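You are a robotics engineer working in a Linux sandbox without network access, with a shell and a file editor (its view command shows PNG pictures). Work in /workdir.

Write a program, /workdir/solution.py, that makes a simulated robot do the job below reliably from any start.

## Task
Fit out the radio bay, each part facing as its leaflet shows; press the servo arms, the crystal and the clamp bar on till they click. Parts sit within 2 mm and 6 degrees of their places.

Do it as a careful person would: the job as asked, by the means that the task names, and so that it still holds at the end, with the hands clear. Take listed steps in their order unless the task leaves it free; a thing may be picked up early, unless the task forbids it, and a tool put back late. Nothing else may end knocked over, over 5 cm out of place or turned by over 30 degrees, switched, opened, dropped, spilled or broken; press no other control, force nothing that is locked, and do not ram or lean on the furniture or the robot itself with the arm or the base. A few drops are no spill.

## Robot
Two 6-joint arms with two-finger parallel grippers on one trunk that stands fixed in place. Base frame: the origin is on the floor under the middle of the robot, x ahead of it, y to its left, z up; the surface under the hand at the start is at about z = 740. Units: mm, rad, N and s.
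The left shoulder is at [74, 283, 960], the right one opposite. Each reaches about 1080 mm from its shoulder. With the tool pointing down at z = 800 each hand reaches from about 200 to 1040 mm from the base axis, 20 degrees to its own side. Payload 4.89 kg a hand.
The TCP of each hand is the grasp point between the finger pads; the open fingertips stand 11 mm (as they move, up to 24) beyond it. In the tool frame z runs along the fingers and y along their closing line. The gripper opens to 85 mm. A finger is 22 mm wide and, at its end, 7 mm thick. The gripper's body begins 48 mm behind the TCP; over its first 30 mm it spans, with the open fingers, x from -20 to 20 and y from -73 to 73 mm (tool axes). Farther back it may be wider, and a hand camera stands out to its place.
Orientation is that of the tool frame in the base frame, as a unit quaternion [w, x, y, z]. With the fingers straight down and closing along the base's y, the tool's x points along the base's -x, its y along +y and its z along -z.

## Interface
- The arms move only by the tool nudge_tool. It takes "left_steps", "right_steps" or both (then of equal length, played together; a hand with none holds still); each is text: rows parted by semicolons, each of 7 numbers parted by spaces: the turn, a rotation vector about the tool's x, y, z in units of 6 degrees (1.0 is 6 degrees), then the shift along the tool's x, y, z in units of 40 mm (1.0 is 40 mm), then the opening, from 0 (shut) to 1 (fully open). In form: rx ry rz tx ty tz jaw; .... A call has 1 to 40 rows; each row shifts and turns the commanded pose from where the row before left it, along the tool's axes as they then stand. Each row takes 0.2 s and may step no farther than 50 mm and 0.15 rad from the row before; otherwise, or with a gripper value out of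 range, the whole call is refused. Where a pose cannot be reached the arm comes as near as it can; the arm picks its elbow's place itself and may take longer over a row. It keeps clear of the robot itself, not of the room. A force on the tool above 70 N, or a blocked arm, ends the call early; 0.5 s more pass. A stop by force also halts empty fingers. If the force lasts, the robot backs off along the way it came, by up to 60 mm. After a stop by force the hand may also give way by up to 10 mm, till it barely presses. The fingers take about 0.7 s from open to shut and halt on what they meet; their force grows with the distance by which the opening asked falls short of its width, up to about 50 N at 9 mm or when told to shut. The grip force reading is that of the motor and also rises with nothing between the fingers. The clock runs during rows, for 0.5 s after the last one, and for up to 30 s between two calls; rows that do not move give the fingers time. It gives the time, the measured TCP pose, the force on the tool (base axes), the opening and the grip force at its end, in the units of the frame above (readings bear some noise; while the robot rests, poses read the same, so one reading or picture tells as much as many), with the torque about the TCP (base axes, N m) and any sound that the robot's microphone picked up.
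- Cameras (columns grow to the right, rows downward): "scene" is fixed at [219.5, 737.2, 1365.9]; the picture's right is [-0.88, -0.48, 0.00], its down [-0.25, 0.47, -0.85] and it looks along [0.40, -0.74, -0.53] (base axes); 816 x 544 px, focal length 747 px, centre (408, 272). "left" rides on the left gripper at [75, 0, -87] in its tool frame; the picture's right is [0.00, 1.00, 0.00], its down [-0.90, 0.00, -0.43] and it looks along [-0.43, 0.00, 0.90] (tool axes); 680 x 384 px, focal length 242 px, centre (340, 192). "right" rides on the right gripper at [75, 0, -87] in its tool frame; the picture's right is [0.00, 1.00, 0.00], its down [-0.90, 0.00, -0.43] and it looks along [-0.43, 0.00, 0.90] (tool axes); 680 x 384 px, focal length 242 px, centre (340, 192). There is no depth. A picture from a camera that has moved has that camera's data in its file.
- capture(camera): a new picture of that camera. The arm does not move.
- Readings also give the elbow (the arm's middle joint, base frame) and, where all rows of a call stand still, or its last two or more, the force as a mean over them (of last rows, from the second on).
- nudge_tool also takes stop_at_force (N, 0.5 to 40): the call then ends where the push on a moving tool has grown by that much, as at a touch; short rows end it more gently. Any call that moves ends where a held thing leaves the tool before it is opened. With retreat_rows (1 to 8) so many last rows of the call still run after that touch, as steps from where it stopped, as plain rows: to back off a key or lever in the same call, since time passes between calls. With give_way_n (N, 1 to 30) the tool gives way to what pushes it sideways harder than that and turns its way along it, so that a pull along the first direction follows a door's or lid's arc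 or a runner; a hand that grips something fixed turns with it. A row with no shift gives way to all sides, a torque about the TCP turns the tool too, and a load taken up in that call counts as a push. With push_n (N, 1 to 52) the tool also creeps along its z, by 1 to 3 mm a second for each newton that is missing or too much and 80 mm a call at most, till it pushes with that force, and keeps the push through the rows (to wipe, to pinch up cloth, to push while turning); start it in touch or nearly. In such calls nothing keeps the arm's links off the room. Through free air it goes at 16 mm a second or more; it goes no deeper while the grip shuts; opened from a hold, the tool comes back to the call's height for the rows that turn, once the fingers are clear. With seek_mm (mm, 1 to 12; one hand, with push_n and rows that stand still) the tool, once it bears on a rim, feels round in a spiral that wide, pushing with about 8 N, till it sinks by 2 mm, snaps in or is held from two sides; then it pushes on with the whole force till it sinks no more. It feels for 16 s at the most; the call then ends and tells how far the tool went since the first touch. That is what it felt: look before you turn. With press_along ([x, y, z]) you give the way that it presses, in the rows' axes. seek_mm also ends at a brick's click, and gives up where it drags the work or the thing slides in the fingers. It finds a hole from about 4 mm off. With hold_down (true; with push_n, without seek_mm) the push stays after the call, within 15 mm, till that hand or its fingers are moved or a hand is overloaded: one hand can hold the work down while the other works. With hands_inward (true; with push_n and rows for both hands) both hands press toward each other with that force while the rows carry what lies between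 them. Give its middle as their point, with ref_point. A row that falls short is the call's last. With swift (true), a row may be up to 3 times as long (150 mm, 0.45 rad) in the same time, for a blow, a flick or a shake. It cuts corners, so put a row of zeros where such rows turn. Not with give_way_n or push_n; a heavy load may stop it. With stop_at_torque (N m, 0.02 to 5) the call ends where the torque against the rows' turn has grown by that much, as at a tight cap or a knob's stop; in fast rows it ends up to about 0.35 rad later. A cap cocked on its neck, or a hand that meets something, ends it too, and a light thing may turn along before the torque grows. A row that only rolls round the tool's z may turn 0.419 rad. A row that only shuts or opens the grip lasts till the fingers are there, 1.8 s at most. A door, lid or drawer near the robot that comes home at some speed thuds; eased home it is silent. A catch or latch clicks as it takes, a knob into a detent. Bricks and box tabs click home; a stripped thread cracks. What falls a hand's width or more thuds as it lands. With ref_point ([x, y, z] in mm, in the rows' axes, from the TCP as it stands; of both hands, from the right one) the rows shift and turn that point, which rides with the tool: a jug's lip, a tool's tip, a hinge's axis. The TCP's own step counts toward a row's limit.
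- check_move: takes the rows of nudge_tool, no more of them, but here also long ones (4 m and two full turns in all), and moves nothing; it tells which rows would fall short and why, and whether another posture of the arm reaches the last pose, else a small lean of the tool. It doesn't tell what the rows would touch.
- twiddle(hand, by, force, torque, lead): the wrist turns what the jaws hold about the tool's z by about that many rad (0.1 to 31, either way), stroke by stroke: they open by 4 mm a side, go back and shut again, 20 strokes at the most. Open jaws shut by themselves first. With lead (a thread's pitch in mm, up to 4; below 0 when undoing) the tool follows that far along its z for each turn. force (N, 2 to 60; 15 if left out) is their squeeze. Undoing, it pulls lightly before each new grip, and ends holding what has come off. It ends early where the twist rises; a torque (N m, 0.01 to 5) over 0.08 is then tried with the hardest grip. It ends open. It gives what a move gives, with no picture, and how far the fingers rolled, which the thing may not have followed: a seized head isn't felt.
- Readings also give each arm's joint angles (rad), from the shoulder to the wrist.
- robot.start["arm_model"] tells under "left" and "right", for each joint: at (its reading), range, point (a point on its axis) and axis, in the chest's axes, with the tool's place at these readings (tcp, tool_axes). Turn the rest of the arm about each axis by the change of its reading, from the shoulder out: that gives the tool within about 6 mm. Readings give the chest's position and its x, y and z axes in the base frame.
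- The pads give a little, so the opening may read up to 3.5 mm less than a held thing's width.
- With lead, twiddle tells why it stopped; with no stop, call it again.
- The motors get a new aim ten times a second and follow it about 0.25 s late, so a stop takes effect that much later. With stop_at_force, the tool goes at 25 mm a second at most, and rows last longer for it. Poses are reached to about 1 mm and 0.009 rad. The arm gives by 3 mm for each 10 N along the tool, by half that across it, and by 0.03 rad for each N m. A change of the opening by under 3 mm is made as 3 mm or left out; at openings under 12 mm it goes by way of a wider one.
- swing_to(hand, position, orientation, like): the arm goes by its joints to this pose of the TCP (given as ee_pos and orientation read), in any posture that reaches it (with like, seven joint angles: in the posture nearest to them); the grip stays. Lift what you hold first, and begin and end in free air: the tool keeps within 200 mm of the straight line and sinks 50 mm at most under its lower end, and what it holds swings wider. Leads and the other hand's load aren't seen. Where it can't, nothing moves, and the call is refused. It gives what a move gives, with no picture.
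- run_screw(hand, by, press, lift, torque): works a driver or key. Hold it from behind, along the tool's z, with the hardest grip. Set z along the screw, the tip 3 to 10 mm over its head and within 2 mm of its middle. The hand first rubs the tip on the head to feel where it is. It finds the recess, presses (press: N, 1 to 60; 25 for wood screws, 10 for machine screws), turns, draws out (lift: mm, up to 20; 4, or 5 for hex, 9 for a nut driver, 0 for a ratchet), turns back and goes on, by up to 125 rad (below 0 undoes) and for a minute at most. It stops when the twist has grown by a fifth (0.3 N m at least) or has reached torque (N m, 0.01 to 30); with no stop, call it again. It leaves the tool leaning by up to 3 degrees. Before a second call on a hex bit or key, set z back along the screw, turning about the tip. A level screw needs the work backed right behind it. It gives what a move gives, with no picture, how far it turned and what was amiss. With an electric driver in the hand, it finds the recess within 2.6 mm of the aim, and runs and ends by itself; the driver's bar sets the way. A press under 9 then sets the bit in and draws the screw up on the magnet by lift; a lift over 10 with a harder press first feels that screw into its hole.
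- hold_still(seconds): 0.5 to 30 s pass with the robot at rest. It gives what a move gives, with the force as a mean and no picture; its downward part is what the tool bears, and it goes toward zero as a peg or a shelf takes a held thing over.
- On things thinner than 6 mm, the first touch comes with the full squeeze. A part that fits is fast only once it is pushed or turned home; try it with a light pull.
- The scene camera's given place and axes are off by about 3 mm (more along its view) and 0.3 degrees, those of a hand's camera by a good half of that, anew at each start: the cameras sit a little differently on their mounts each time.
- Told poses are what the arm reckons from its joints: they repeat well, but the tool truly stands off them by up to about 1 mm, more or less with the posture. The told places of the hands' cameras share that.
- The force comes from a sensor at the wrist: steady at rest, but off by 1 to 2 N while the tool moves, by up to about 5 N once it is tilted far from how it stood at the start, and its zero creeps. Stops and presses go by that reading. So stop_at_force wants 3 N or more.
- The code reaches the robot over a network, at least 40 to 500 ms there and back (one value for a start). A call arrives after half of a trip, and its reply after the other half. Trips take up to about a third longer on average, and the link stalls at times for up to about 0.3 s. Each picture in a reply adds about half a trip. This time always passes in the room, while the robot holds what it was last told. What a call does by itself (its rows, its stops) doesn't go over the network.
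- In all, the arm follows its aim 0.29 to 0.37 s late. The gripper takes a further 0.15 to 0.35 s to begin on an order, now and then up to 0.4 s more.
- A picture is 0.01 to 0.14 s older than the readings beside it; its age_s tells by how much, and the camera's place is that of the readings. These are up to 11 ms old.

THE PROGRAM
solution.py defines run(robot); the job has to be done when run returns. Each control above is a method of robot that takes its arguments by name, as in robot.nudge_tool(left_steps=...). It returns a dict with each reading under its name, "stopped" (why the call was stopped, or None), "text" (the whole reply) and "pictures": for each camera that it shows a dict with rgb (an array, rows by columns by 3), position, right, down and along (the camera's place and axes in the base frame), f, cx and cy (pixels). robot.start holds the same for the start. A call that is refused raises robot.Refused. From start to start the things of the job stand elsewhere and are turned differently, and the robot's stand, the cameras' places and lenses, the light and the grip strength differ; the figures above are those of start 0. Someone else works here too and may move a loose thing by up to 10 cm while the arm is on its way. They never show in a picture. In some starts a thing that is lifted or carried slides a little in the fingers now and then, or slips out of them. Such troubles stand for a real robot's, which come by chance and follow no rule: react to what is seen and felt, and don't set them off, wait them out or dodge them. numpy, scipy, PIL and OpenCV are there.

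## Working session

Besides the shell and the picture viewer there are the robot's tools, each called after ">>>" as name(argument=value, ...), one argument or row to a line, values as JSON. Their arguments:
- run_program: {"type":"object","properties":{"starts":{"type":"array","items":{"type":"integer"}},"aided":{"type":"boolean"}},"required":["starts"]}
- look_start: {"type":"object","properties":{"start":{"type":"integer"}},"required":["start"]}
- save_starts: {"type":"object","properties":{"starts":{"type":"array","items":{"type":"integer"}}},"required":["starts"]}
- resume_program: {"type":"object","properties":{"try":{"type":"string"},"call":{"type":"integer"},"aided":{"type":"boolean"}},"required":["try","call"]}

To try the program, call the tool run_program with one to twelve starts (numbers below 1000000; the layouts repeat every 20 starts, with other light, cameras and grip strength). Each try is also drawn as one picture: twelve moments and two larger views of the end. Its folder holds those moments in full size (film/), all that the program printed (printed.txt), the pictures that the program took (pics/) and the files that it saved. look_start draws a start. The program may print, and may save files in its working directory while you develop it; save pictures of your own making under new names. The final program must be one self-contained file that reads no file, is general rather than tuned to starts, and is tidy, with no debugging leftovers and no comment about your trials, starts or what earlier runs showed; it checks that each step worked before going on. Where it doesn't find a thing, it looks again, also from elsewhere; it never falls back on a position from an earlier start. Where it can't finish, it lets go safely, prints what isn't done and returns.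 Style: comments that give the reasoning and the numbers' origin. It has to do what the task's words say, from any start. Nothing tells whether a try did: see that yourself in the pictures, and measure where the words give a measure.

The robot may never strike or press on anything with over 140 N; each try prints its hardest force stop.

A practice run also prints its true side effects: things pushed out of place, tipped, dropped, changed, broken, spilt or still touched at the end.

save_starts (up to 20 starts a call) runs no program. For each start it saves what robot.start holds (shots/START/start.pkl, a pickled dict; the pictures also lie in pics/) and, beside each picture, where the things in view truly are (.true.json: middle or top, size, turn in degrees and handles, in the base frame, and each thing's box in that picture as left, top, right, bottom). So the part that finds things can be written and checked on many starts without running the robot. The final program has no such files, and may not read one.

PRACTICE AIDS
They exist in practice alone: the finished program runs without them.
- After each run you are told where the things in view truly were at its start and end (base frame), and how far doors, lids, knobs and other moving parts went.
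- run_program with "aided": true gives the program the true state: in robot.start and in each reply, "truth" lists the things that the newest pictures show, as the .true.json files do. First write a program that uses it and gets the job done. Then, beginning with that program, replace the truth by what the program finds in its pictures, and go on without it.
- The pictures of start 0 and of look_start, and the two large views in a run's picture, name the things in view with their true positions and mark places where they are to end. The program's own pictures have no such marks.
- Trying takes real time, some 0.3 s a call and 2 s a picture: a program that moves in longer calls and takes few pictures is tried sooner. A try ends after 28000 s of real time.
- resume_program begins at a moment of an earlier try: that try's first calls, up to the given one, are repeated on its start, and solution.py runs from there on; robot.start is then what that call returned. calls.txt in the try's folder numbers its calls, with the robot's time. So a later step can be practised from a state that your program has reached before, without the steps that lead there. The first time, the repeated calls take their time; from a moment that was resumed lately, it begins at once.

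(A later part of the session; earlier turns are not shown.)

```bash
cd /workdir && cat src/10_geometry.py src/20_models.py
```

```text
from contextlib import suppress
from copy import copy
from dataclasses import dataclass
from functools import cached_property, lru_cache
from itertools import islice, product

import cv2
import numpy as np
from scipy import ndimage
from scipy.spatial import ConvexHull
from scipy.spatial.transform import Rotation

# ------------------------------------------------------------------------------------------------
# Poses: 4 x 4 matrices, mm. Angles are degrees unless a name says otherwise.
# ------------------------------------------------------------------------------------------------

TABLE = 740.0  # height of the table top, from the robot's data sheet


def shift(x=0.0, y=0.0, z=0.0):
    pose = np.eye(4)
    pose[:3, 3] = x, y, z
    return pose


def turn(x=0.0, y=0.0, z=0.0):
    """A turn by this rotation vector."""
    pose = np.eye(4)
    pose[:3, :3] = Rotation.from_rotvec([x, y, z], degrees=True).as_matrix()
    return pose


def inv(pose):
    return np.linalg.inv(pose)


def apply(pose, points):
    return np.asarray(points, float) @ pose[:3, :3].T + pose[:3, 3]


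def rotvec(pose):
    return Rotation.from_matrix(pose[:3, :3]).as_rotvec(degrees=True)


def twist(pose):
    """Shift and rotation vector of a pose, as six numbers."""
    return np.r_[pose[:3, 3], rotvec(pose)]


def from_twist(six):
    return shift(*six[:3]) @ turn(*six[3:])


def apart(a, b):
    """Distance and angle between two poses."""
    six = twist(inv(a) @ b)
    return np.linalg.norm(six[:3]), np.linalg.norm(six[3:])


def heading(vector):
    return np.degrees(np.arctan2(vector[1], vector[0]))


def flattened(pose, level):
    """The pose set upright at the height of another."""
    return shift(*pose[:2, 3], level[2, 3]) @ turn(z=heading(pose[:3, 0]))


def wrap(angle):
    return (angle + 180.0) % 360.0 - 180.0


DOWN = turn(y=180)  # fingers down, closing along the base's y, the camera on the robot's side


# ------------------------------------------------------------------------------------------------
# Shapes: every thing is a set of painted convex solids. They serve both to predict outlines in a
# picture and to keep the hand clear of things.
# ------------------------------------------------------------------------------------------------

(PALE, BLACK, BLUE, BRASS, YELLOW, ORANGE, TEAL, RED, WOOD, BROWN,
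 GREEN, WHITE, STEEL, SHADE, VEIL) = range(15)
NOTHING = -1  # a ray that meets no solid; VEIL marks solids that hide things but are not matched


class Solid:
    """The convex hull of some points, with its planes and with samples along its edges."""

    def __init__(self, points, paint):
        hull = ConvexHull(points)
        self.paint = paint
        self.corners = hull.points[hull.vertices]
        self.centre = (self.corners.min(0) + self.corners.max(0)) / 2
        self.radius = np.linalg.norm(self.corners - self.centre, axis=1).max()
        self.planes = hull.equations[np.unique(hull.equations.round(5), axis=0, return_index=True)[1]]
        self.triangles, self.normals = hull.points[hull.simplices], hull.equations[:, :3]
        samples = []
        for i, neighbours in enumerate(hull.neighbors):
            for k, j in enumerate(neighbours):
                one, other = hull.equations[[i, j], :3]
                if j > i and one @ other < 0.99999:
                    a, b = hull.points[np.delete(hull.simplices[i], k)]
                    length = np.linalg.norm(b - a)
                    count = max(1, round(length / (1.5 if length < 60 else 3.0)))
                    for part in (np.arange(count) + 0.5) / count:
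                        samples.append(np.r_[a + part * (b - a), (b - a) / count, one, other])
        self.edges = np.array(samples)  # point, its stretch of the edge, and the normals of the two faces


def box(xs, ys, zs, paint):
    """xs, ys, zs: from and to, or one number for a half width about zero."""
    spans = [(-s, s) if np.isscalar(s) else s for s in (xs, ys, zs)]
    return Solid([(x, y, z) for x in spans[0] for y in spans[1] for z in spans[2]], paint)


def lathe(x, y, profile, paint):
    """A round solid with an upright axis; profile lists (radius, z)."""
    angles = np.arange(20) * np.pi / 10
    return Solid([(x + r * np.cos(a), y + r * np.sin(a), z) for r, z in profile for a in angles], paint)


def rod(x, y, radius, zs, paint):
    return lathe(x, y, [(radius, z) for z in zs], paint)


def rounded(half_x, half_y, zs, radius, paint):
    """A box with all its edges rounded."""
    steps = np.radians([0, 22.5, 45, 67.5, 90] if radius > 2 else [0, 45, 90])
    ball = np.array([(np.cos(a) * np.cos(b), np.sin(a) * np.cos(b), np.sin(b)) for a in steps for b in steps])
    corner = np.array([half_x, half_y, (zs[1] - zs[0]) / 2]) - radius + radius * ball
    signs = [(x, y, z) for x in (-1, 1) for y in (-1, 1) for z in (-1, 1)]
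    return Solid(np.vstack([corner * s for s in signs]) + [0, 0, (zs[0] + zs[1]) / 2], paint)


def frame(x, y, inner, wall, zs, paint):
    """Four walls round an opening with the half widths inner."""
    a, b = inner
    return [box((x + s * a, x + s * (a + wall)), (y - b - wall, y + b + wall), zs, paint) for s in (-1, 1)] + \
           [box((x - a, x + a), (y + s * b, y + s * (b + wall)), zs, paint) for s in (-1, 1)]


class Shape:
    def __init__(self, solids):
        self.solids = solids
        self.paints = np.array([s.paint for s in solids])
        self.corners = np.vstack([s.corners for s in solids])
        self.low, self.high = self.corners.min(0), self.corners.max(0)
        self.centre = (self.low + self.high) / 2
        self.radius = np.linalg.norm(self.corners - self.centre, axis=1).max()
        self.edges = np.vstack([s.edges for s in solids])
        self.owner = np.concatenate([np.full(len(s.edges), i) for i, s in enumerate(solids)])

    @cached_property
    def surface(self):
        """Points spread evenly over the outside: the points, normals, paints, and each one's area."""
        triangles = np.vstack([s.triangles for s in self.solids])
        normals = np.vstack([s.normals for s in self.solids])
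        paints = np.concatenate([np.full(len(s.normals), s.paint) for s in self.solids])
        sides = triangles[:, 1:] - triangles[:, :1]
        areas = np.linalg.norm(np.cross(sides[:, 0], sides[:, 1]), axis=1) / 2 * (paints != VEIL)
        dice = np.random.default_rng(0)
        picks = dice.choice(len(areas), 4000, p=areas / areas.sum())
        points = np.einsum("nk,nkd->nd", dice.dirichlet([1, 1, 1], len(picks)), triangles[picks])
        bare = np.flatnonzero(self.distance(points + 0.02 * normals[picks]) > 0)[:700]
        return points[bare], normals[picks[bare]], paints[picks[bare]], areas.sum() / (bare[-1] + 1)

    def cast(self, eye, rays):
        """For unit rays from eye (own frame): distance to the first solid met, and its index."""
        depth = np.full(len(rays), np.inf)
        index = np.full(len(rays), NOTHING)
        for i, solid in enumerate(self.solids):
            to = solid.centre - eye
            near = np.flatnonzero(to @ to - (rays @ to) ** 2 < solid.radius ** 2)
            if len(near):
                slope = rays[near] @ solid.planes[:, :3].T
                slope[slope == 0] = 1e-12
                reach = -(solid.planes[:, :3] @ eye + solid.planes[:, 3]) / slope
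                enter = np.where(slope < 0, reach, -np.inf).max(1)
                leave = np.where(slope > 0, reach, np.inf).min(1)
                hit = (enter < leave) & (enter > 0) & (enter < depth[near])
                depth[near[hit]], index[near[hit]] = enter[hit], i
        return depth, index

    def distance(self, points):
        """How far points (own frame) are outside the shape, at least; below zero inside."""
        return np.min([(points @ s.planes[:, :3].T + s.planes[:, 3]).max(1) for s in self.solids], axis=0)




# ------------------------------------------------------------------------------------------------
# The kit and the hand. Sizes are measured on the things; a part's origin is the middle of its
# underside, with y along its length. The bay's x runs from the posts toward the servo cut-outs.
# ------------------------------------------------------------------------------------------------

SIGNS = (-1, 1)
DECK = 42.3  # top of the bay's deck
SHAFT_Y, SLOT_Y = 10.0, -12.0  # the servo's shaft and the receiver's crystal slot, off the middle
SERVO_XS, RECEIVER_X, PACK_X = (12.0, 57.0, 102.0), -38.0, -97.0

SERVO = Shape(
    [rounded(10, 20, (0, 37.2), 1.7, BLACK), box(8.9, 26.9, (25.1, 28), BLACK),
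     rod(0, SHAFT_Y, 7.5, (37.2, 40.1), BLUE), lathe(0, SHAFT_Y, [(2.8, 40.1), (2.8, 44.2), (2, 45)], BRASS)]
    + [rod(a * 5, b * 23.9, 1.7, (28, 28.3), BRASS) for a in SIGNS for b in SIGNS]
    + [box((a * 10, a * 10.1), 16, (5, 20.7), STEEL) for a in SIGNS])

RECEIVER = Shape(
    [rounded(15, 23, (0, 18.4), 1.4, TEAL), box(12.45, (-1.35, 10.5), (18.4, 18.5), WHITE),
     box(12, (13, 22), (18.4, 19.2), BLACK), box(3.8, (SLOT_Y - 6.6, SLOT_Y + 6.6), (18.4, 18.45), SHADE)])

PACK = Shape([rounded(14.2, 25.75, (0, 29), 6, YELLOW)])

CRYSTAL = Shape([rounded(2.95, 5.8, (0, 11.2), 1, STEEL), rounded(3.55, 6.6, (10.2, 22.8), 0.6, ORANGE)])

ARM = Shape(
    [rod(0, 0, 5.7, (0, 5.5), STEEL), rod(0, 0, 5.7, (5.5, 9.4), WHITE)]  # the hub looks grey in the blades' shade
    + [Solid([(a * x, b * y, z) for x, y in ((3.65, 4), (2.55, 17.8), (1.55, 18.8)) for a in SIGNS
              for z in (5.5, 9.2)], WHITE) for b in SIGNS]
    + [rod(0, b * y, 0.8, (9.2, 9.25), SHADE) for b in SIGNS for y in (9.5, 13, 16.5)])

BAR = Shape([box(6.8, 43, (0, 7.75), BLUE)] + [rod(0, b * 35.5, 3.15, (7.75, 7.8), SHADE) for b in SIGNS])


def bay_shape():
    # Only the upper rims of the cut-outs show as clean edges, so the deck is modelled as a skin.
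    skin = (DECK - 0.3, DECK)
    xs = [-127.2] + [x + s * 10.75 for x in SERVO_XS for s in SIGNS] + [127.2]
    solids = [box((xs[k], xs[k + 1]), 20.75, skin, WOOD) for k in (0, 2, 4, 6)]
    solids += [box(123.2, 43.75, (5, skin[0]), SHADE), box(138, 61, (0, 5), VEIL)]
    solids += frame(RECEIVER_X, 0, (15.7, 23.7), 3.7, (DECK, 47.5), BLACK)
    solids += frame(PACK_X, 0, (15.2, 26.7), 3.6, (DECK, 49.4), BLACK)
    for s in SIGNS:
        solids += [box(127.2, (s * 20.75, s * 43.75), skin, WOOD),
                   box((s * 127.2, s * 123.2), 43.75, (5, skin[0]), WOOD),
                   box(127.8, (s * 43.75, s * 48), (5, 43.8), RED),
                   rod(PACK_X, s * 35.5, 4.5, (DECK, 71.6), BRASS),
                   lathe(PACK_X, s * 35.5, [(2.55, 71.6), (2.55, 80.4), (0.8, 82.9)], BRASS)]
    return Shape(solids)


BAY = bay_shape()

PEG_XS, BLOCK_X = (-82.5, -47.5, -12.5), 82.5  # where the board holds the arms and the bar
BOARD = Shape([box(102.5, 46, (0, 7.65), BROWN)] + [rod(x, 0, 4.5, (7.65, 19.9), BROWN) for x in PEG_XS]
              + [box((23, 37), 10, (7.65, 15), BROWN)]
              + [box((BLOCK_X - 7, BLOCK_X + 7), (s * 20, s * 30), (7.65, 18.1), BROWN) for s in SIGNS])

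TRAY = Shape([box(52, 137, (0, 2), GREEN)] + frame(0, 0, (52, 137), 3, (0, 35), GREEN))

# The leaflet on its easel, from the middle of its foot, with 20 mm to spare at the sides.
LEAFLET_WIDTH, LEAFLET_LENGTH, LEAFLET_SLOPE = 420, 305, 60
LEAFLET = Shape([Solid([(x, s * (LEAFLET_WIDTH / 2 + 20), z) for x, z in ((0, 0), (155, 268), (200, 0))
                        for s in SIGNS], VEIL)])

# Room that the arms keep out of: the trunk, and from the tray's middle, the other job's motor
# stand to its right and leaflet behind it.
TRUNK = Shape([box((-100, 170), 600, (0, 1100), VEIL)])
BEYOND_TRAY = Shape([box((-150, 400), (-500, -130), (0, 190), VEIL),
                     Solid([(x, y, z) for x, z in ((175, 0), (330, 270), (400, 0)) for y in (-500, 0)], VEIL)])

UPRIGHT, OVERTURNED = np.eye(4), turn(y=180)
ON_SIDE, ON_END = (turn(y=90), turn(y=-90)), (turn(x=90), turn(x=-90))


class Hold:
    """Where a part can be pinched: along which of its axes, and the box whose faces take the pads."""

    def __init__(self, axis, xs, ys, zs):
        corners = box(xs, ys, zs, VEIL).corners
        low, high = corners.min(0), corners.max(0)
        self.axis, self.centre, self.half = axis, (low + high) / 2, (high - low) / 2
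        self.width = 2 * self.half[axis]
        self.face = np.stack(np.meshgrid(*np.linspace(low, high, 11).T), -1).reshape(-1, 3)


@dataclass(eq=False)
class Kind:
    name: str
    shape: Shape
    keys: tuple  # the paints that give it away
    rests: tuple = (UPRIGHT,)  # the ways it can lie, the usual one first
    holds: tuple = ()  # the first one leaves the part free to go into its place
    entry: float = 0.0  # how high over its seat it meets the rim of its place
    yaws: tuple = (0,)  # the turns that leave it facing the same
    clicks: bool = False


bay_kind, board_kind, tray_kind = Kind("bay", BAY, (RED,)), Kind("board", BOARD, (BROWN,)), Kind("tray", TRAY, (GREEN,))
ANY_WAY = (UPRIGHT, *ON_SIDE, *ON_END, OVERTURNED)
servo = Kind("servo", SERVO, (BLUE, BLACK), ANY_WAY,
             (Hold(0, 10, 11, (27.5, 37.2)), Hold(1, 8.9, 26.9, (25.1, 28))), 25.1)
receiver = Kind("receiver", RECEIVER, (TEAL,), ANY_WAY,
                (Hold(0, 15, 11, (7.5, 17)), Hold(1, 11, 23, (2, 17))), 5.2)
pack = Kind("pack", PACK, (YELLOW,), (UPRIGHT, ON_END[0]),
            (Hold(0, 14.2, 11, (9.5, 23)), Hold(1, 8, 25.75, (6, 23))), 7.1, (0, 180))
crystal = Kind("crystal", CRYSTAL, (ORANGE,), (ON_SIDE[0], UPRIGHT, ON_END[0], OVERTURNED),
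               (Hold(1, 3.5, 6.6, (13, 22.8)), Hold(0, 3.55, 6.6, (10.5, 22.8))), 7.6, (0, 180), True)
arm = Kind("servo arm", ARM, (WHITE,), (UPRIGHT, OVERTURNED, ON_SIDE[0]),
           (Hold(0, 5.7, 1.5, (2.5, 9.4)), Hold(1, 1.5, 18.8, (5.5, 9.2))), 4.5, (0, 180), True)
bar = Kind("clamp bar", BAR, (BLUE,), (UPRIGHT, ON_SIDE[0]), (Hold(0, 6.8, 11, (2.5, 7.75)),), 11.0, (0, 180), True)


@dataclass(eq=False)
class Place:
    kind: Kind
    seat: np.ndarray  # the part's pose when home, in the bay or on its host
    host: "Place" = None
    found: np.ndarray = None  # once filled: the part's pose in the bay, as measured
    checked: bool = False  # whether that part was seen to sit right


def leaflet_steps():
    """The places in the order of the leaflet's steps. The middle servo faces the other way."""
    servos = [Place(servo, shift(x, 0, DECK - servo.entry) @ turn(z=yaw)) for x, yaw in zip(SERVO_XS, (0, 180, 0))]
    arms = [Place(arm, shift(0, SHAFT_Y, 40.6), host) for host in servos]
    radio = Place(receiver, shift(RECEIVER_X, 0, DECK))
    return [*servos, *arms, radio, Place(crystal, shift(0, SLOT_Y, 10.85), radio),
            Place(pack, shift(PACK_X, 0, DECK)), Place(bar, shift(PACK_X, 0, 72.3))]


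PAD_WIDTH, PAD_THICKNESS, PAD_LENGTH = 21.8, 6.8, 37.6


def fingertip(gap):
    """How far the fingertips stand beyond the TCP: they swing on links of 57.5 mm, from 24 mm
    when shut to 11 mm when open."""
    return np.sqrt(57.5 ** 2 - (gap / 2 - 5.5) ** 2) - 33.2


@lru_cache(None)
def gripper(gap):
    """The hand in its tool frame. Only the pads are exact; the rest errs on the large side."""
    half, tip = gap / 2, fingertip(gap)
    corner = [(PAD_WIDTH / 2 - 4.5 + 4.5 * np.cos(a), tip - 4.5 + 4.5 * np.sin(a)) for a in np.radians([0, 30, 60, 90])]
    solids = [Solid([(a * x, s * y, z) for x, z in corner + [(PAD_WIDTH / 2, tip - PAD_LENGTH)] for a in SIGNS
                     for y in (half, half + PAD_THICKNESS)], BLACK) for s in SIGNS]
    knuckle, elbow = (half + 7.7, tip - 44.5), (half + 25.6, tip - 51)
    ring = [(np.cos(a), np.sin(a)) for a in np.arange(8) * np.pi / 4]
    for width, ends, radius in ((8, [(half + 9, tip - 12), (half + 10, tip - 40)], 5), (14, [knuckle, elbow], 7),
                                (20, [knuckle, (13.2, -77.5)], 7), (14, [elbow, (64, -82)], 8)):
        solids += [Solid([(a * width, s * (y + radius * c), z + radius * d) for a in SIGNS for y, z in ends
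                          for c, d in ring], VEIL) for s in SIGNS]
    return Shape(solids + [box(20, 30, (-70, -48), VEIL), rod(0, 0, 40, (-240, -62), VEIL)])


# Each paint's colour where the table shows as TABLE_RGB, and how far its tint and its brightness
# (a logarithm) stray with light, shade and grain. SHADE is the inside of a hole, of any tint.
TABLE_RGB = np.array([165.0, 158.0, 143.0])
PALETTE = {PALE: ((155, 148, 133), 0.02, 0.25), BLACK: ((36, 34, 32), 0.055, 0.33),
           BLUE: ((37, 55, 96), 0.025, 0.3), BRASS: ((88, 62, 18), 0.05, 0.33),
           YELLOW: ((138, 113, 28), 0.02, 0.25), ORANGE: ((138, 73, 30), 0.03, 0.27),
           TEAL: ((38, 61, 62), 0.03, 0.28), RED: ((92, 34, 33), 0.035, 0.27),
           WOOD: ((132, 109, 79), 0.015, 0.24), BROWN: ((78, 59, 43), 0.02, 0.25),
           GREEN: ((40, 75, 42), 0.04, 0.35), WHITE: ((160, 157, 150), 0.02, 0.25),
           STEEL: ((100, 97, 92), 0.035, 0.33), SHADE: ((24, 23, 21), 0.5, 0.4)}
```

```bash
cd /workdir && cat src/30_views.py src/35_finding.py
```

```text
# ------------------------------------------------------------------------------------------------
# Pictures
# ------------------------------------------------------------------------------------------------

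# The hand camera in the tool frame, from the data sheet: columns are right, down, along, place.
MOUNT = np.array([[0.0, -0.9026, -0.4305, 75.0],
                  [1.0, 0.0, 0.0, 0.0],
                  [0.0, -0.4305, 0.9026, -87.0],
                  [0.0, 0.0, 0.0, 1.0]])
MOUNT[:3, :3] = Rotation.from_matrix(MOUNT[:3, :3]).as_matrix()


def camera_pose(picture):
    pose = shift(*picture["position"])
    axes = np.column_stack([picture["right"], picture["down"], picture["along"]])
    pose[:3, :3] = Rotation.from_matrix(axes).as_matrix()
    return pose


def table_colour(rgb):
    """The colour of the table, which is the large, nearly grey area in a picture's upper half.
    Where it is burnt out, its tint is taken from its shadows and its level from its dimmest channel."""
    pixels = rgb[:rgb.shape[0] * 5 // 9:2, ::2].reshape(-1, 3).astype(float)
    grey = pixels[np.ptp(pixels, axis=1) < 0.3 * pixels.max(1)]
    colour = np.percentile(grey, 65, axis=0)
    if colour.max() < 250:
        return colour
    unburnt = grey[(grey.max(1) < 250) & (grey.max(1) > 225)]
    tint = np.median(unburnt, axis=0) if len(unburnt) > 50 else TABLE_RGB
    return tint / tint.min() * (colour.min() if colour.min() < 250 else 265.0)


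def colour_features(colours):
    """Redness, blueness and brightness of colours given relative to the table's; shade changes
    mainly the last. The added 0.1 calms the grain in dark areas."""
    red, green, blue = np.moveaxis(colours, -1, 0)
    level = np.maximum(red + green + blue, 0) / 3 + 0.1
    return np.stack([(red - green) / level, (blue - green) / level, np.log(level)], axis=-1)


class View:
    """A picture with its camera, and with the hand that hides a part of it."""

    def __init__(self, picture, pose, white, tool, gap):
        self.pose, self.tool, self.white, self.lights = pose, tool, white, (1.0,)
        self.f = picture["f"]
        self.middle = np.array([picture["cx"], picture["cy"]]) - 0.5  # pixel centres are whole numbers
        self.size = np.array(picture["rgb"].shape[1::-1])
        self.colours = cv2.GaussianBlur(picture["rgb"].astype(np.float32) / np.float32(white), (0, 0), 0.6)
        self.fingers = (gripper(round(gap * 2) / 2), tool)

    def shaded(self):
        """The same view, judged for what lies between the fingers: they keep up to three quarters
        of the light off it."""
        view = copy(self)
        view.lights = (1.0, 0.55, 0.3)
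        view.__dict__.pop("odds", None)
        return view

    def judge(self, colours):
        """For each paint, how it fares against the one that goes best with a colour: 0 to 1."""
        features = colour_features(colours)
        like = np.zeros(features.shape[:-1] + (len(PALETTE),), np.float32)
        for (paint, (rgb, tint_spread, level_spread)), light in product(PALETTE.items(), self.lights):
            typical = colour_features(np.minimum(light * np.array(rgb) / TABLE_RGB, 255 / self.white))
            # Sheen washes a colour out by a fifth or so, but hardly changes its hue.
            strength = np.hypot(*typical[:2])
            scale = np.diag(1 / np.array([tint_spread + 0.2 * strength, tint_spread + 0.025 * strength, level_spread]))
            off = (features - np.float32(typical)) @ np.float32(turn(z=heading(typical))[:3, :3] @ scale)
            like[..., paint] = np.maximum(like[..., paint], 1 / (1 + np.einsum("...k,...k", off, off) / 6))
        like = np.square(np.square(like))
        return np.minimum(like / np.maximum(like[..., :SHADE].max(-1, keepdims=True), 0.02), 1)

    @cached_property
    def odds(self):
        return self.judge(self.colours)

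    @cached_property
    def clear(self):
        """The pixels that the hand doesn't hide."""
        return self.expect([]) == NOTHING

    def expect(self, things):
        """The paint that each pixel should show, worked out for every third one."""
        columns, rows = np.meshgrid(*(np.arange(1.0, n + 1, 3) for n in self.size))
        paints = self.cast(np.column_stack([columns.ravel(), rows.ravel()]), things)[3].reshape(rows.shape)
        return paints.repeat(3, 0).repeat(3, 1)[:self.size[1], :self.size[0]]

    def project(self, points):
        local = apply(inv(self.pose), points)
        return self.middle + self.f * local[..., :2] / np.maximum(local[..., 2:], 1.0)

    def inside(self, pixels, margin=1):
        return ((pixels >= margin) & (pixels <= self.size - 1 - margin)).all(-1)

    def rays(self, pixels):
        local = np.concatenate([(pixels - self.middle) / self.f, np.ones(pixels.shape[:-1] + (1,))], -1)
        return local @ self.pose[:3, :3].T / np.linalg.norm(local, axis=-1, keepdims=True)

    def on_level(self, pixels, z):
        """Where the rays through pixels meet the height z."""
        rays, eye = self.rays(np.asarray(pixels, float)), self.pose[:3, 3]
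        return eye + rays * (z - eye[2]) / np.minimum(rays[..., 2:], -1e-3)

    def cast(self, pixels, things):
        """What pixels show of things (shape, pose): depth, number of the thing and solid, paint."""
        rays = self.rays(pixels)
        depth = np.full(len(rays), np.inf)
        thing, solid, paint = np.full((3, len(rays)), NOTHING)
        for number, (shape, pose) in enumerate([*things, self.fingers]):
            found, index = shape.cast(apply(inv(pose), self.pose[:3, 3]), rays @ pose[:3, :3])
            nearer = found < depth
            depth[nearer], thing[nearer], solid[nearer] = found[nearer], number, index[nearer]
            paint[nearer] = shape.paints[index[nearer]]
        return depth, thing, solid, paint


def sample(image, pixels):
    """Bilinear samples; pixels has two axes before the last."""
    spots = pixels.astype(np.float32)
    return cv2.remap(image, spots[..., 0], spots[..., 1], cv2.INTER_LINEAR, borderMode=cv2.BORDER_REPLICATE)


def gains(view, shape, poses):
    """For many poses at once: by how many pixels the shape's right paints outnumber the wrong."""
    points, normals, paints, area = shape.surface
    local = np.float32(inv(view.pose) @ poses)
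    seen = local[:, :3, :3] @ np.float32(points.T) + local[:, :3, 3:]
    depth = np.maximum(seen[:, 2], 10)
    covered = np.maximum(-(seen * (local[:, :3, :3] @ np.float32(normals.T))).sum(1), 0) / depth ** 3
    column, row = (np.rint(view.middle[k] + view.f * seen[:, k] / depth).astype(int) for k in (0, 1))
    inside = (column >= 0) & (column < view.size[0]) & (row >= 0) & (row < view.size[1])
    column, row = column * inside, row * inside
    votes = (2 * view.odds[row, column, paints] - 1) * (inside & view.clear[row, column])
    return (covered * votes).sum(1) * area * view.f ** 2


def search(views, shape, seeds, spread, axes=np.eye(4), rounds=5):
    """The pose near one of the seeds that covers the right paints best. spread: how far to look,
    along and about these axes. Each round scatters the best so far half as widely as the last."""
    dice = np.random.default_rng(0)
    best = np.array(seeds)
    for scale in 0.5 ** np.arange(rounds):
        poses = best[np.arange(360) % len(best)]
        six = dice.uniform(-scale, scale, (len(poses), 6)) * spread
        six[:len(best)] = 0
        pivots = poses[:, :3, :3] @ shape.centre + poses[:, :3, 3]
        poses[:, :3, :3] = Rotation.from_rotvec(six[:, 3:] @ axes[:3, :3].T, degrees=True).as_matrix() @ poses[:, :3, :3]
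        poses[:, :3, 3] = pivots + six[:, :3] @ axes[:3, :3].T - poses[:, :3, :3] @ shape.centre
        scores = sum(gains(view, shape, poses) for view in views)
        best = poses[np.argsort(-scores)[:12]]
    return best[0], scores.max()


def agreement(view, shape, pose, others):
    """How much of the shape's near side is in sight, and how well its paints agree there; 0 to 1."""
    points, normals, paints, _ = shape.surface
    sight = apply(inv(pose), view.pose[:3, 3]) - points
    distance = np.linalg.norm(sight, axis=1)
    weights = np.maximum((sight * normals).sum(1), 0) / distance
    pixels = view.project(apply(pose, points))
    seen = np.flatnonzero((weights > 0) & view.inside(pixels))
    seen = seen[view.cast(pixels[seen], [(shape, pose), *others])[0] > distance[seen] - 1.0]
    column, row = np.rint(pixels[seen]).astype(int).T
    total = weights[seen].sum() + 1e-9
    return total / (weights.sum() + 1e-9), weights[seen] @ view.odds[row, column, paints[seen]] / total


def outline(view, shape, pose, others):
    """The points where the shape's paint should change in the picture. Gives for each the point
    (own frame), its weight, its pixel, the outward normal in the picture and the paints on both sides."""
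    eye = apply(inv(pose), view.pose[:3, 3])
    to_eye = eye - shape.edges[:, :3]
    facing = [(to_eye * shape.edges[:, k:k + 3]).sum(1) > 0 for k in (6, 9)]
    keep = np.flatnonzero((facing[0] != facing[1]) & (shape.paints[shape.owner] != VEIL))
    keep = keep[view.inside(view.project(apply(pose, shape.edges[keep, :3])), 4)]
    edges, owner = shape.edges[keep], shape.owner[keep]
    pixels = view.project(apply(pose, edges[:, :3]))
    along = view.project(apply(pose, edges[:, :3] + edges[:, 3:6])) - pixels
    lengths = np.linalg.norm(along, axis=1) + 1e-9
    normals = along[:, ::-1] * [1, -1] / lengths[:, None]
    outward = view.project(apply(pose, edges[:, :3] + 0.1 * (edges[:, 6:9] + edges[:, 9:12]))) - pixels
    normals *= np.sign((normals * outward).sum(1, keepdims=True))
    things = [(shape, pose), *others]
    _, thing, solid, inner = view.cast(pixels - normals, things)
    depth, _, _, outer = view.cast(pixels + normals, things)
    good = (thing == 0) & (solid == owner) & (outer != inner) & (outer != VEIL)
    good &= depth > np.linalg.norm(to_eye[keep], axis=1) - 2.0  # not the rim of something nearer
    weights = np.minimum(lengths / 2, 1)  # samples less than 2 px apart tell nothing new
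    return edges[good, :3], weights[good], pixels[good], normals[good], inner[good], outer[good]


def find_edges(view, pixels, normals, inner, outer, reach):
    """Along each normal: the offset (px) of the step from the inner paint to the outer, and how
    much to trust it."""
    offsets = np.arange(-reach - 3, reach + 3.01, 0.5)
    colours = sample(view.colours, pixels[:, None] + offsets[None, :, None] * normals[:, None])
    odds = view.judge(colours)
    rows = np.arange(len(pixels))
    own = odds[rows, :, inner]
    unknown = np.isin(outer, (NOTHING, SHADE))[:, None]
    beyond = np.where(unknown, 1 - 0.9 * own, odds[rows, :, outer] * (1 - 0.5 * own))
    step = np.zeros(own.shape)
    step[:, 1:-1] = np.linalg.norm(colours[:, 2:] - colours[:, :-2], axis=-1)
    # The paints are judged 1.5 and 2.5 px to each side, where the blur has faded.
    score = step[:, 6:-6] * (np.maximum(own[:, 3:-9], own[:, 1:-11]) + 0.02)
    score *= np.maximum(beyond[:, 9:-3], beyond[:, 11:-1]) + 0.1
    score *= np.exp(-0.5 * (offsets[6:-6] / reach) ** 2)
    best = score.argmax(1) + 6
    for _ in range(2):  # climb to the very top of the step, then take its centre of mass
        best = np.clip(best + step[rows[:, None], best[:, None] + [-1, 0, 1]].argmax(1) - 1, 4, len(offsets) - 5)
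    around = best[:, None] + np.arange(-3, 4)
    mass = np.maximum(step[rows[:, None], around] - 0.5 * step[rows, best][:, None], 0) + 1e-9
    return (mass * offsets[around]).sum(1) / mass.sum(1), np.clip(score.max(1) / 0.04, 0, 1)


def fit(views, shape, pose, slack, others=(), reaches=(6, 4, 2.5, 2, 2), axes=np.eye(4)):
    """Moves a shape till its outline lies on the edges in the views. slack: how far it may be off,
    along and about these axes. Gives the pose and the share of the outline that was found."""
    start, moved, share = pose, np.zeros(6), 0.0
    pivot, axes = apply(pose, shape.centre), axes[:3, :3]
    slack = np.asarray(slack, float) + 1e-4
    for reach in reaches:
        rows, misses, trusts, total = [], [], [], 0.0
        for view in views:
            points, weights, pixels, normals, inner, outer = outline(view, shape, pose, others)
            if len(points):
                miss, trust = find_edges(view, pixels, normals, inner, outer, reach)
                world = apply(pose, points)
                lever = world - apply(pose, shape.centre)
                motions = list(axes.T) + [np.cross(axis, lever) * np.pi / 180 for axis in axes.T]
                rows.append(np.column_stack([((view.project(world + 0.01 * m) - pixels) * normals).sum(1) * 100
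                                             for m in motions]))
                misses.append(miss)
                trusts.append(trust * weights)
                total += weights.sum()
        if not rows:
            return start, 0.0
        rows, misses, trusts = np.vstack(rows), np.concatenate(misses), np.concatenate(trusts)
        step = np.zeros(6)
        for width in np.geomspace(reach, max(0.5, reach / 5), 6):
            # Neighbouring samples err together, so each counts as if it were good to 1 px only.
            weights = trusts / (1 + ((misses - rows @ step) / width) ** 2) ** 2
            step = np.linalg.solve(rows.T * weights @ rows + np.diag(slack ** -2),
                                   rows.T @ (weights * misses) - moved / slack ** 2)
        moved += step
        pose = shift(*(pivot + axes @ moved[:3])) @ turn(*(axes @ moved[3:])) @ shift(*-pivot) @ start
        share = trusts @ (np.abs(misses - rows @ step) < 1.0) / total
    return pose, share


# ------------------------------------------------------------------------------------------------
# Finding things
# ------------------------------------------------------------------------------------------------

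SURE, LIKELY = 0.55, 0.3  # qualities: a clean match has 0.6 to 0.9, a chance one 0.2 at most


def middle(shape, pose):
    return apply(pose, shape.centre)


def laid(shape, rest, place, yaw):
    """The shape at rest with its middle over this place and its underside at that height."""
    pose = turn(z=yaw) @ rest
    return shift(*(place - np.r_[middle(shape, pose)[:2], apply(pose, shape.corners)[:, 2].min()])) @ pose


def spun(shape, pose, angle):
    """The pose turned about the upright through the shape's middle."""
    pivot = middle(shape, pose)
    return shift(*pivot) @ turn(z=angle) @ shift(*-pivot) @ pose


def floors(place, things):
    """The heights that a part near a place (x, y) may lie at, the most widespread first."""
    grid = np.array([(x, y, -300.0) for x in range(-12, 13, 3) for y in range(-12, 13, 3)])
    eye, rays = np.r_[place, TABLE + 300], grid / np.linalg.norm(grid, axis=1, keepdims=True)
    levels = np.full(len(rays), TABLE)
    for shape, pose in things:
        levels = np.maximum(levels, eye[2] + rays[:, 2] * shape.cast(apply(inv(pose), eye), rays @ pose[:3, :3])[0])
    found = []
    while len(levels) >= 8 and len(found) < 3:
        alike = np.abs(levels[:, None] - levels) < 1.5
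        group = alike[alike.sum(1).argmax()]
        if group.sum() >= 8:
            found.append(np.median(levels[group]))
        levels = levels[~group]
    return found


def nearby(things, shape, pose, reach=150):
    return [(s, p) for s, p in things
            if np.linalg.norm(middle(s, p) - middle(shape, pose)) < s.radius + shape.radius + reach]


def patches(view, kind, things):
    """Patches of a kind's paints that the known things don't explain: x, y and area (mm2)."""
    expected = view.expect(things)
    for paint in kind.keys:
        explained = ndimage.binary_dilation((expected == paint) | (expected == VEIL) | ~view.clear, iterations=3)
        mask = ndimage.binary_opening((view.odds[..., paint] > 0.6) & ~explained, np.ones((2, 2)))
        _, _, stats, centres = cv2.connectedComponentsWithStats(np.uint8(mask))
        # A patch is taken to lie on what its ray meets: the table or a known thing.
        levels = np.maximum(view.pose[2, 3] + np.minimum(view.rays(centres)[:, 2], -1e-3) * view.cast(centres, things)[0], TABLE)
        for count, centre, level in zip(stats[1:, cv2.CC_STAT_AREA], centres[1:], levels[1:]):
            place = view.on_level(centre, level + kind.shape.centre[2])
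            area = count * (apply(inv(view.pose), place)[2] / view.f) ** 2
            if count >= 8 and area < 3 * kind.shape.radius ** 2 and 200 < place[0] < 1000 and abs(place[1]) < 600:
                yield place[0], place[1], area


def quality(views, shape, pose, things):
    """How well both paints and outline agree, 0 to 1, over the views that show the shape."""
    weights, marks = [0.05], [0.0]
    for view in views:
        seen, agree = agreement(view, shape, pose, things)
        _, lengths, pixels, normals, inner, outer = outline(view, shape, pose, things)
        if seen > 0.2 and len(pixels) > 10:
            miss, trust = find_edges(view, pixels, normals, inner, outer, 2.5)
            weights.append(seen ** 2)
            marks.append(agree * np.average(trust * (np.abs(miss) < 1.5), weights=lengths))
    return np.average(marks, weights=weights)


def best_views(views, place):
    views = [view for view in views if view.inside(view.project(place))]
    return sorted(views, key=lambda view: np.linalg.norm(view.pose[:3, 3] - place))[:4]


def track(views, shape, pose, things, spread=8, angle=6):
    """Finds a shape near a pose, as if slid on its support. Gives its pose and the quality."""
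    views, things = best_views(views, middle(shape, pose)), nearby(things, shape, pose)
    if not views:
        return pose, 0.0
    guesses = pose, search(views, shape, [pose], [spread, spread, 0, 0, 0, angle])[0]
    fits = [fit(views, shape, guess, [4, 4, 0, 0, 0, 6], things, reaches=(4, 2.5, 2))[0] for guess in guesses]
    return best([(p, quality(views, shape, p, things)) for p in fits])


def propped(views, shape, pose, things):
    """Like track, for a part that may lean on something; that takes two views."""
    views, things = best_views(views, middle(shape, pose)), nearby(things, shape, pose)
    if len(views) < 2:
        return pose, 0.0
    seeds = [shift(z=z) @ pose for z in (0, 6, 12)]
    pose, _ = search(views, shape, [search(views, shape, seeds, [8, 8, 6, 35, 35, 20])[0]], [3, 3, 3, 12, 12, 8])
    pose, _ = fit(views, shape, pose, [3, 3, 3, 8, 8, 6], things, reaches=(4, 2.5, 2, 2))
    return pose, quality(views, shape, pose, things) - 0.05  # the more freedom, the easier a match


def best(trials):
    return max(trials, key=lambda trial: trial[1])


def locate(views, kind, place, things):
    """The pose and quality of a kind that lies somehow near a place (x, y)."""
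    shape = kind.shape
    views, spread = best_views(views, np.r_[place, TABLE]), max(12, shape.radius / 2)
    trials = [(shift(*place, TABLE), 0.0)]
    for floor, rest in product(floors(place, things) if kind.holds else [TABLE], kind.rests if views else ()):
        seeds = [laid(shape, rest, np.r_[place, floor], yaw) for yaw in range(0, 360, 30)]
        pose, gain = search(views, shape, seeds, [spread, spread, 0, 0, 0, 15])
        if gain > 0:  # most things look nearly the same when turned end for end, so both ways are tried
            trials += [track(views, shape, spun(shape, pose, yaw), things) for yaw in (0, 180)]
        if best(trials)[1] > SURE:
            return best(trials)
    likeliest = sorted(trials, key=lambda trial: -trial[1])[:3]
    return best(trials + [propped(views, shape, pose, things) for pose, mark in likeliest if mark > 0.15 and kind.holds])


def find(views, kind, count, things):
    """Up to count poses of a kind that isn't among the known things."""
    spots = np.array([spot for view in views for spot in patches(view, kind, things)]).reshape(-1, 3)
    shape, found = kind.shape, []
    for _ in range(30):
        if not len(spots) or sum(mark > SURE for _, mark in found) == count:
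            break
        near = np.linalg.norm(spots[:, None, :2] - spots[:, :2], axis=-1) < max(15, 0.6 * shape.radius)
        cluster = near[(near @ np.sqrt(spots[:, 2])).argmax()]
        pose, mark = locate(views, kind, np.average(spots[cluster, :2], 0, spots[cluster, 2]), things)
        spots = spots[~cluster]
        taken = [(shape, p) for p, _ in found] + [thing for thing in things if thing[0] is shape]
        if mark > LIKELY and all(np.linalg.norm(middle(*thing) - middle(shape, pose)) > 15 for thing in taken):
            found.append((pose, mark))
            spots = spots[np.linalg.norm(spots[:, :2] - middle(shape, pose)[:2], axis=1) > shape.radius]
    return [pose for pose, _ in sorted(found, key=lambda trial: -trial[1])[:count]]


def find_leaflet(views):
    """Sweeps a plane with the leaflet's slope through the room till the print on it falls in the
    same place in all views."""
    step = 5.0
    across, up = np.meshgrid(np.arange(-400, 480, step), np.arange(10, LEAFLET_LENGTH, step))
    face = apply(turn(y=-LEAFLET_SLOPE), np.stack([up, across, 0 * up], -1))
    prints = []
    for view in views:
        level = np.log(view.colours.mean(-1) + 0.1)
        detail = cv2.GaussianBlur(level, (0, 0), 1.2) - cv2.GaussianBlur(level, (0, 0), 5)
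        prints.append(np.tanh(15 * detail) * ndimage.binary_erosion(view.clear, iterations=8))
    most, found = 0.0, None
    for foot in np.arange(650, 1000, step):
        for yaw in range(-12, 13, 2):
            pose = shift(foot, 0, TABLE) @ turn(z=yaw)
            seen = np.array([sample(p, view.project(apply(pose, face))) for p, view in zip(prints, views)])
            match = (seen.sum(0) ** 2 - (seen ** 2).sum(0)).sum(0)
            windows = np.convolve(match, np.ones(int(LEAFLET_WIDTH / step)), "same")
            if windows.max() > most:
                most, found = windows.max(), pose @ shift(y=across[0, windows.argmax()])
    return found
```

```bash
cd /workdir && cat src/40_hand.py src/50_planning.py
```

```text
# ------------------------------------------------------------------------------------------------
# One arm with its hand and camera
# ------------------------------------------------------------------------------------------------

OPEN = 85.0


class Mishap(Exception):
    """A step went otherwise than planned; the job goes on after a fresh look."""


def between(a, b, step=40.0, angle=8.0):
    """Poses on the straight way from a (left out) to b. The defaults are safely inside a row's
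    limits of 50 mm and 0.15 rad."""
    six = twist(inv(a) @ b)
    count = int(max(np.linalg.norm(six[:3]) / step, np.linalg.norm(six[3:]) / angle)) + 1
    return [a @ from_twist(six * (k + 1) / count) for k in range(count)]


class Hand:
    def __init__(self, robot, side):
        self.robot, self.side = robot, side
        self.sign = 1 if side == "left" else -1
        self.mount, self.white = MOUNT, None
        self.snaps = 0  # clicks heard so far
        self.read(robot.start)
        self.aim, self.jaw = self.pose, OPEN  # what the hand was last told; rows count from there
        self.rests = 1  # how many readings the aim has been checked against
        model = robot.start["arm_model"][side]
        self.turning = [i for i, axis in enumerate(model["axis"]) if any(axis)]
        self.at, self.range, points, self.axes = (np.array(model[key])[self.turning]
                                                  for key in ("at", "range", "point", "axis"))
        self.points = points + robot.start["chest position"]  # the chest's axes are the base's
        self.home = self.pose

    def read(self, reply):
        self.reply = reply
        self.pose = shift(*reply[self.side + "_ee_pos"])
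        self.pose[:3, :3] = Rotation.from_quat(np.roll(reply[self.side + "_orientation"], -1)).as_matrix()
        self.gap = reply[self.side + "_finger_gap"]
        self.force = np.array(reply[self.side + "_wrist_force"])
        self.snaps += "snap" in str(reply.get("heard"))

    def chain(self, joints):
        """The tool's pose at these joint angles, and each joint's point and axis."""
        pose, points, axes = np.eye(4), [], []
        turns = Rotation.from_rotvec(self.axes * (joints - self.at)[:, None]).as_matrix()
        for point, axis, rotation in zip(self.points, self.axes, turns):
            points.append(apply(pose, point))
            axes.append(pose[:3, :3] @ axis)
            link = shift(*(point - rotation @ point))
            link[:3, :3] = rotation
            pose = pose @ link
        return pose @ self.home, np.array(points), np.array(axes)

    def solve(self, goal, margin=0.02):
        """Joint angles for a pose in the posture of the start (elbow up, wrist down), or None.
        margin (rad) is kept from the joints' ends and from the stretched arm."""
        joints = self.at.copy()
        for _ in range(30):
            pose, points, axes = self.chain(joints)
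            miss = np.r_[goal[:3, 3] - pose[:3, 3], np.radians(rotvec(goal @ inv(pose)))]
            if np.linalg.norm(miss * [1, 1, 1, 200, 200, 200]) < 0.5:
                joints[5] = np.radians(wrap(np.degrees(joints[5])))
                inside = (joints > self.range[:, 0] + margin) & (joints < self.range[:, 1] - margin)
                return joints if inside.all() and joints[2] > 0.1 + 2 * margin and np.sin(joints[4]) > 0.3 else None
            jacobian = np.vstack([np.cross(axes, pose[:3, 3] - points).T, axes.T])
            step = np.linalg.lstsq(jacobian, miss, rcond=None)[0]
            joints += step / max(1.0, np.abs(step[:5]).max() / 0.4)
        return None

    def limb(self, tool, joints):
        """Balls (x, y, z, radius) that enclose forearm and wrist."""
        line = [*self.chain(joints)[1][2:5], apply(tool, [0, 0, -242])]
        return np.array([[*(a + k * (b - a)), 62] for a, b in zip(line, line[1:]) for k in (0.25, 0.5, 0.75, 1)])

    def follow(self, poses, settle=0, **options):
        """Plays poses as rows, then stands still for some rows. Tells whether all were played."""
        rows = []
        for pose in list(poses) + [None] * settle:
            six = np.zeros(6) if pose is None else twist(inv(self.aim) @ pose)
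            rows.append(" ".join("%.5f" % v for v in (*six[3:] / 6, *six[:3] / 40, self.jaw / OPEN)))
            self.aim = self.aim @ from_twist(six)
        for k in range(0, len(rows), 40):
            self.read(self.robot.nudge_tool(**{self.side + "_steps": ";".join(rows[k:k + 40])}, **options))
            if self.reply["stopped"] or "push_n" in options or "give_way_n" in options:
                self.aim, self.rests = self.pose, 0
            if self.reply["stopped"]:
                return False
        return True

    def go(self, poses, **options):
        """A move through free air. Each reading at rest strays by about 0.3 mm from the aim, so
        after a touch has left the aim in doubt, it is drawn to the running mean of the readings."""
        if not self.follow(poses, 2, **options):
            raise Mishap("the %s hand was stopped: %s" % (self.side, self.reply["stopped"]))
        off = twist(inv(self.aim) @ self.pose)
        self.rests = 1 if np.linalg.norm(off[:3]) > 2 else min(self.rests + 1, 4)
        self.aim = self.aim @ from_twist(off / self.rests)

    def move(self, goal, step=40.0, **options):
        self.go(between(self.aim, goal, step), **options)

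    def lower(self, goal, force, **options):
        """Goes toward a pose till it meets that force. Tells whether it did."""
        return not self.follow(between(self.aim, goal, 3.0), stop_at_force=force, **options)

    def push(self, force, **options):
        """Presses straight down."""
        self.follow([], 4, push_n=force, press_along=[float(-v) for v in self.aim[2, :3]], **options)
        if not self.reply["stopped"]:  # the aim stays sunk by what arm and pads give: 0.47 mm a newton
            self.aim = shift(z=-0.47 * max(self.force[2], 0)) @ self.pose

    def grip(self, gap):
        """Sets the opening; a row that does nothing else lasts till the fingers are there."""
        self.jaw = min(gap, OPEN)
        self.follow([], 1)

    def look(self):
        reply = self.robot.capture(camera=self.side)
        self.snaps += "snap" in str(reply.get("heard"))
        picture = reply["pictures"][self.side]
        if self.white is None:  # the exposure stays the same, and the first view is mostly table
            self.white = table_colour(picture["rgb"])
        # The camera's axes are told more finely than the tool's, its place less well than the TCP.
        tool = camera_pose(picture) @ inv(MOUNT)
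        tool[:3, 3] = self.pose[:3, 3]
        return View(picture, tool @ self.mount, self.white, tool, self.gap)

    def calibrate(self, views):
        """The camera sits a millimetre or two off its told place; the pads in its views show how."""
        fixed = [copy(view) for view in views]
        for view in fixed:
            view.pose, view.fingers = MOUNT, (view.fingers[0], np.eye(4))
        pads, _ = fit(fixed, fixed[0].fingers[0], np.eye(4), [1.5, 1.5, 1.5, 0, 0, 0])
        self.mount = inv(pads) @ MOUNT
        for view in views:
            view.pose = view.tool @ self.mount


# ------------------------------------------------------------------------------------------------
# Planning: which hand takes a part how, and where it goes
# ------------------------------------------------------------------------------------------------

CRUISE = TABLE + 95  # all that stands within the work is lower: the posts are 83 mm high
UP = np.array([0.0, 0.0, 1.0])

# Balls (x, y, z, radius; tool frame) round the gripper's body, its camera and the box at its back.
BODY = np.array([(0, 0, z, 46) for z in range(-100, -240, -30)]
                + [(80, 0, -98, 26), (55, 0, -105, 24), (-40, 0, -92, 22), (-40, 0, -120, 22)], float)


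@lru_cache(None)
def finger_balls(gap):
    """Points along the edges of the fingers, as balls whose radius is the room to leave."""
    solids = gripper(gap).solids[:-1]
    return np.vstack([np.insert(s.edges[::2 if s.paint == BLACK else 5, :3], 3, 0.9 if s.paint == BLACK else 2, axis=1)
                      for s in solids])


def moved(pose, balls):
    return np.column_stack([apply(pose, balls[:, :3]), balls[:, 3]])


def is_clear(balls, things):
    """Whether balls keep off the table and the things."""
    if (balls[:, 2] - balls[:, 3]).min() < TABLE:
        return False
    for shape, pose in things:
        points, radii = apply(inv(pose), balls[:, :3]), balls[:, 3]
        near = ((points > shape.low - radii[:, None]) & (points < shape.high + radii[:, None])).all(1)
        if near.any() and (shape.distance(points[near]) < radii[near]).any():
            return False
    return True


def lowest(tool, gap, load=None):
    """The height of the hand's lowest point; load is the held shape and its pose in the tool."""
    balls = moved(tool, np.vstack([finger_balls(round(gap)), BODY]))
    heights = balls[:, 2] - balls[:, 3]
    return min(heights.min(), apply(tool @ load[1], load[0].corners)[:, 2].min()) if load else heights.min()


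def raised(tool, gap, load=None):
    return shift(z=max(0.0, CRUISE - lowest(tool, gap, load))) @ tool


def backed(tool, gap):
    """The tool drawn back along its axis till it is above everything."""
    return tool @ shift(z=max(0.0, CRUISE - lowest(tool, gap)) / tool[2, 2])


def can_stand(hand, tool, gap, things, margin=0.15):
    """Whether an arm reaches this pose and the way to it with its body clear of the things."""
    for pose in (tool, raised(tool, gap), backed(tool, gap)):
        joints = hand.solve(pose, margin) if is_clear(moved(pose, BODY), things) else None
        if joints is None or not is_clear(hand.limb(pose, joints), things):
            return False
    return True


def upward(pose):
    """The part's own axis, with its sign, that points most nearly up."""
    axis = np.abs(pose[2, :3]).argmax()
    return np.eye(3)[axis] * np.sign(pose[2, axis])


def levelled(pose):
    """The least turn of a pose that lays it flat."""
    top = pose[:3, :3] @ upward(pose)
    return turn(*Rotation.align_vectors([UP], [top])[0].as_rotvec(degrees=True)) @ pose


def best_grasp(shape, hold, top, tilt, settings):
    """The tool's pose on a part, coming from its side top, tilted about the pinch, and the opening
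    to come with. The fingers must be clear in all settings (pose of the part, things round it).
    Of the shifts that allow this, the one that puts most of the pads on the part is taken."""
    pinch = np.eye(3)[hold.axis]
    base = np.eye(4)
    base[:3, :3] = np.column_stack([np.cross(top, pinch), pinch, -top])
    base = shift(*hold.centre) @ base @ turn(y=tilt)
    tips = fingertip(hold.width)
    base = base @ shift(z=min(10, np.abs(base[:3, 2]) @ hold.half) - tips)
    face = apply(inv(base), hold.face)
    shifts = [(np.mean((np.abs(face[:, 0] - x) < PAD_WIDTH / 2 + 0.2) & (face[:, 2] < tips + z + 0.01))
               - 0.004 * np.hypot(x, z), x, z) for x in range(-12, 13, 2) for z in np.arange(0, -18, -1.0)]
    for cover, x, z in sorted(shifts, reverse=True):
        grasp = base @ shift(x, 0, z)
        if cover < 0.2:
            return None
        for gap in (hold.width + 12, hold.width + 7):
            if all(is_clear(moved(pose @ grasp, finger_balls(round(width))), things + extra)
                   for pose, things in settings for width, extra in ((hold.width, []), (gap, [(shape, pose)]))):
                return grasp, gap
    return None


@dataclass
class Move:
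    hand: Hand
    hold: Hold
    grasp: np.ndarray  # the tool in the part's frame
    gap: float  # the opening on the way in and out
    goal: np.ndarray  # where the part goes: on the table, or for a final move, from its seat
    final: bool = False


class Planner:
    """Plans the next move of one part, given all other things."""

    def __init__(self, hands, kind, seat, things):
        self.hands, self.kind, self.seat, self.things = hands, kind, seat, things

    def plan(self, pose):
        return self.fitting(pose) or self.turning(pose) or self.shifting(pose)

    def takers(self, pose, grasp, gap, toward):
        """The hands and rolls that can take this grasp, the hand on that side first."""
        for hand in sorted(self.hands, key=lambda hand: -hand.sign * toward):
            for rolled in (grasp, grasp @ turn(z=180)):
                if can_stand(hand, pose @ rolled, gap, self.things):
                    yield hand, rolled

    def fitting(self, pose):
        """Straight into its place, with the hand as upright as can be."""
        hold = self.kind.holds[0]
        for tilt in (0, -12, 12, -24, 24) if upward(pose)[2] > 0 else ():
            moves = []
            for yaw in self.kind.yaws:
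                seat = self.seat @ turn(z=yaw)
                found = best_grasp(self.kind.shape, hold, UP, tilt, [(pose, self.things), (seat, self.things)])
                for hand, grasp in self.takers(pose, *found, pose[1, 3] + 2 * seat[1, 3]) if found else ():
                    if can_stand(hand, seat @ grasp, found[1], self.things):
                        moves.append(Move(hand, hold, grasp, found[1], turn(z=yaw), True))
            if moves:  # with the camera on the robot's side, it sees more of the bay; then the least turn
                return min(moves, key=lambda m: (m.hand is not moves[0].hand, (self.seat @ m.goal @ m.grasp)[0, 0] > 0,
                                                 apart(pose, self.seat @ m.goal)[1]))
        return None

    def turning(self, pose):
        """A quarter turn toward upright: the hand leans one way to take the part and the other
        way to set it down."""
        shape, top = self.kind.shape, upward(pose)
        for hold in self.kind.holds[::-1] if top[2] <= 0 else ():
            pinch = np.eye(3)[hold.axis]
            for sense in (1, -1):
                new_top = sense * np.cross(top, pinch)
                if new_top[2] <= top[2]:
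                    continue
                rest = turn(*Rotation.align_vectors([UP], [new_top])[0].as_rotvec(degrees=True))
                for tilt in (45, 52, 38):
                    trial = laid(shape, rest, np.r_[0, 0, TABLE], 0)
                    found = best_grasp(shape, hold, top, -sense * tilt, [(pose, self.things), (trial, [])])
                    for hand, grasp in self.takers(pose, *found, pose[1, 3]) if found else ():
                        for goal in self.landings(hand, pose, rest, grasp, found[1]):
                            return Move(hand, hold, grasp, found[1], goal)
        return None

    def shifting(self, pose):
        """As it lies, to a free spot from where it can go on."""
        shape, top = self.kind.shape, upward(pose)
        rest = levelled(pose)
        for tilt in (0, -20, 20, -40, 40):
            for hold in self.kind.holds:
                found = None if top[hold.axis] else best_grasp(
                    shape, hold, top, tilt, [(pose, self.things), (laid(shape, rest, np.r_[0, 0, TABLE], 0), [])])
                for hand, grasp in self.takers(pose, *found, pose[1, 3]) if found else ():
                    for goal in islice(self.landings(hand, pose, rest, grasp, found[1]), 16):
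                        if self.fitting(goal) or self.turning(goal):
                            return Move(hand, hold, grasp, found[1], goal)
        return None

    def landings(self, hand, pose, rest, grasp, gap):
        """Poses on free table where this hand can set the part down, the easiest first."""
        was = heading((pose @ grasp)[:3, 1])
        for spot in self.spots(pose):
            goals = [laid(self.kind.shape, rest, spot, yaw) for yaw in range(0, 360, 45)]
            for goal in sorted(goals, key=lambda goal: abs(wrap(heading((goal @ grasp)[:3, 1]) - was))):
                fingers = moved(goal @ grasp, finger_balls(round(gap)))
                if is_clear(fingers, self.things) and can_stand(hand, goal @ grasp, gap, self.things):
                    yield goal

    def spots(self, pose):
        """Roomy spots in the middle of the table, which both arms reach."""
        grid = np.array([(x, y, TABLE) for x in range(380, 701, 20) for y in range(-240, 281, 20)], float)
        room = np.min([shape.distance(apply(inv(at), grid + 3 * UP)) for shape, at in self.things], axis=0)
        merit = np.minimum(room, 110) - 0.08 * np.linalg.norm(grid - pose[:3, 3], axis=1) - 0.08 * np.abs(grid[:, 1])
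        merit[room < self.kind.shape.radius + 20] = -np.inf
        for _ in range(6):
            if merit.max() > -np.inf:
                spot = grid[merit.argmax()]
                merit[np.linalg.norm(grid - spot, axis=1) < 90] = -np.inf
                yield spot
```

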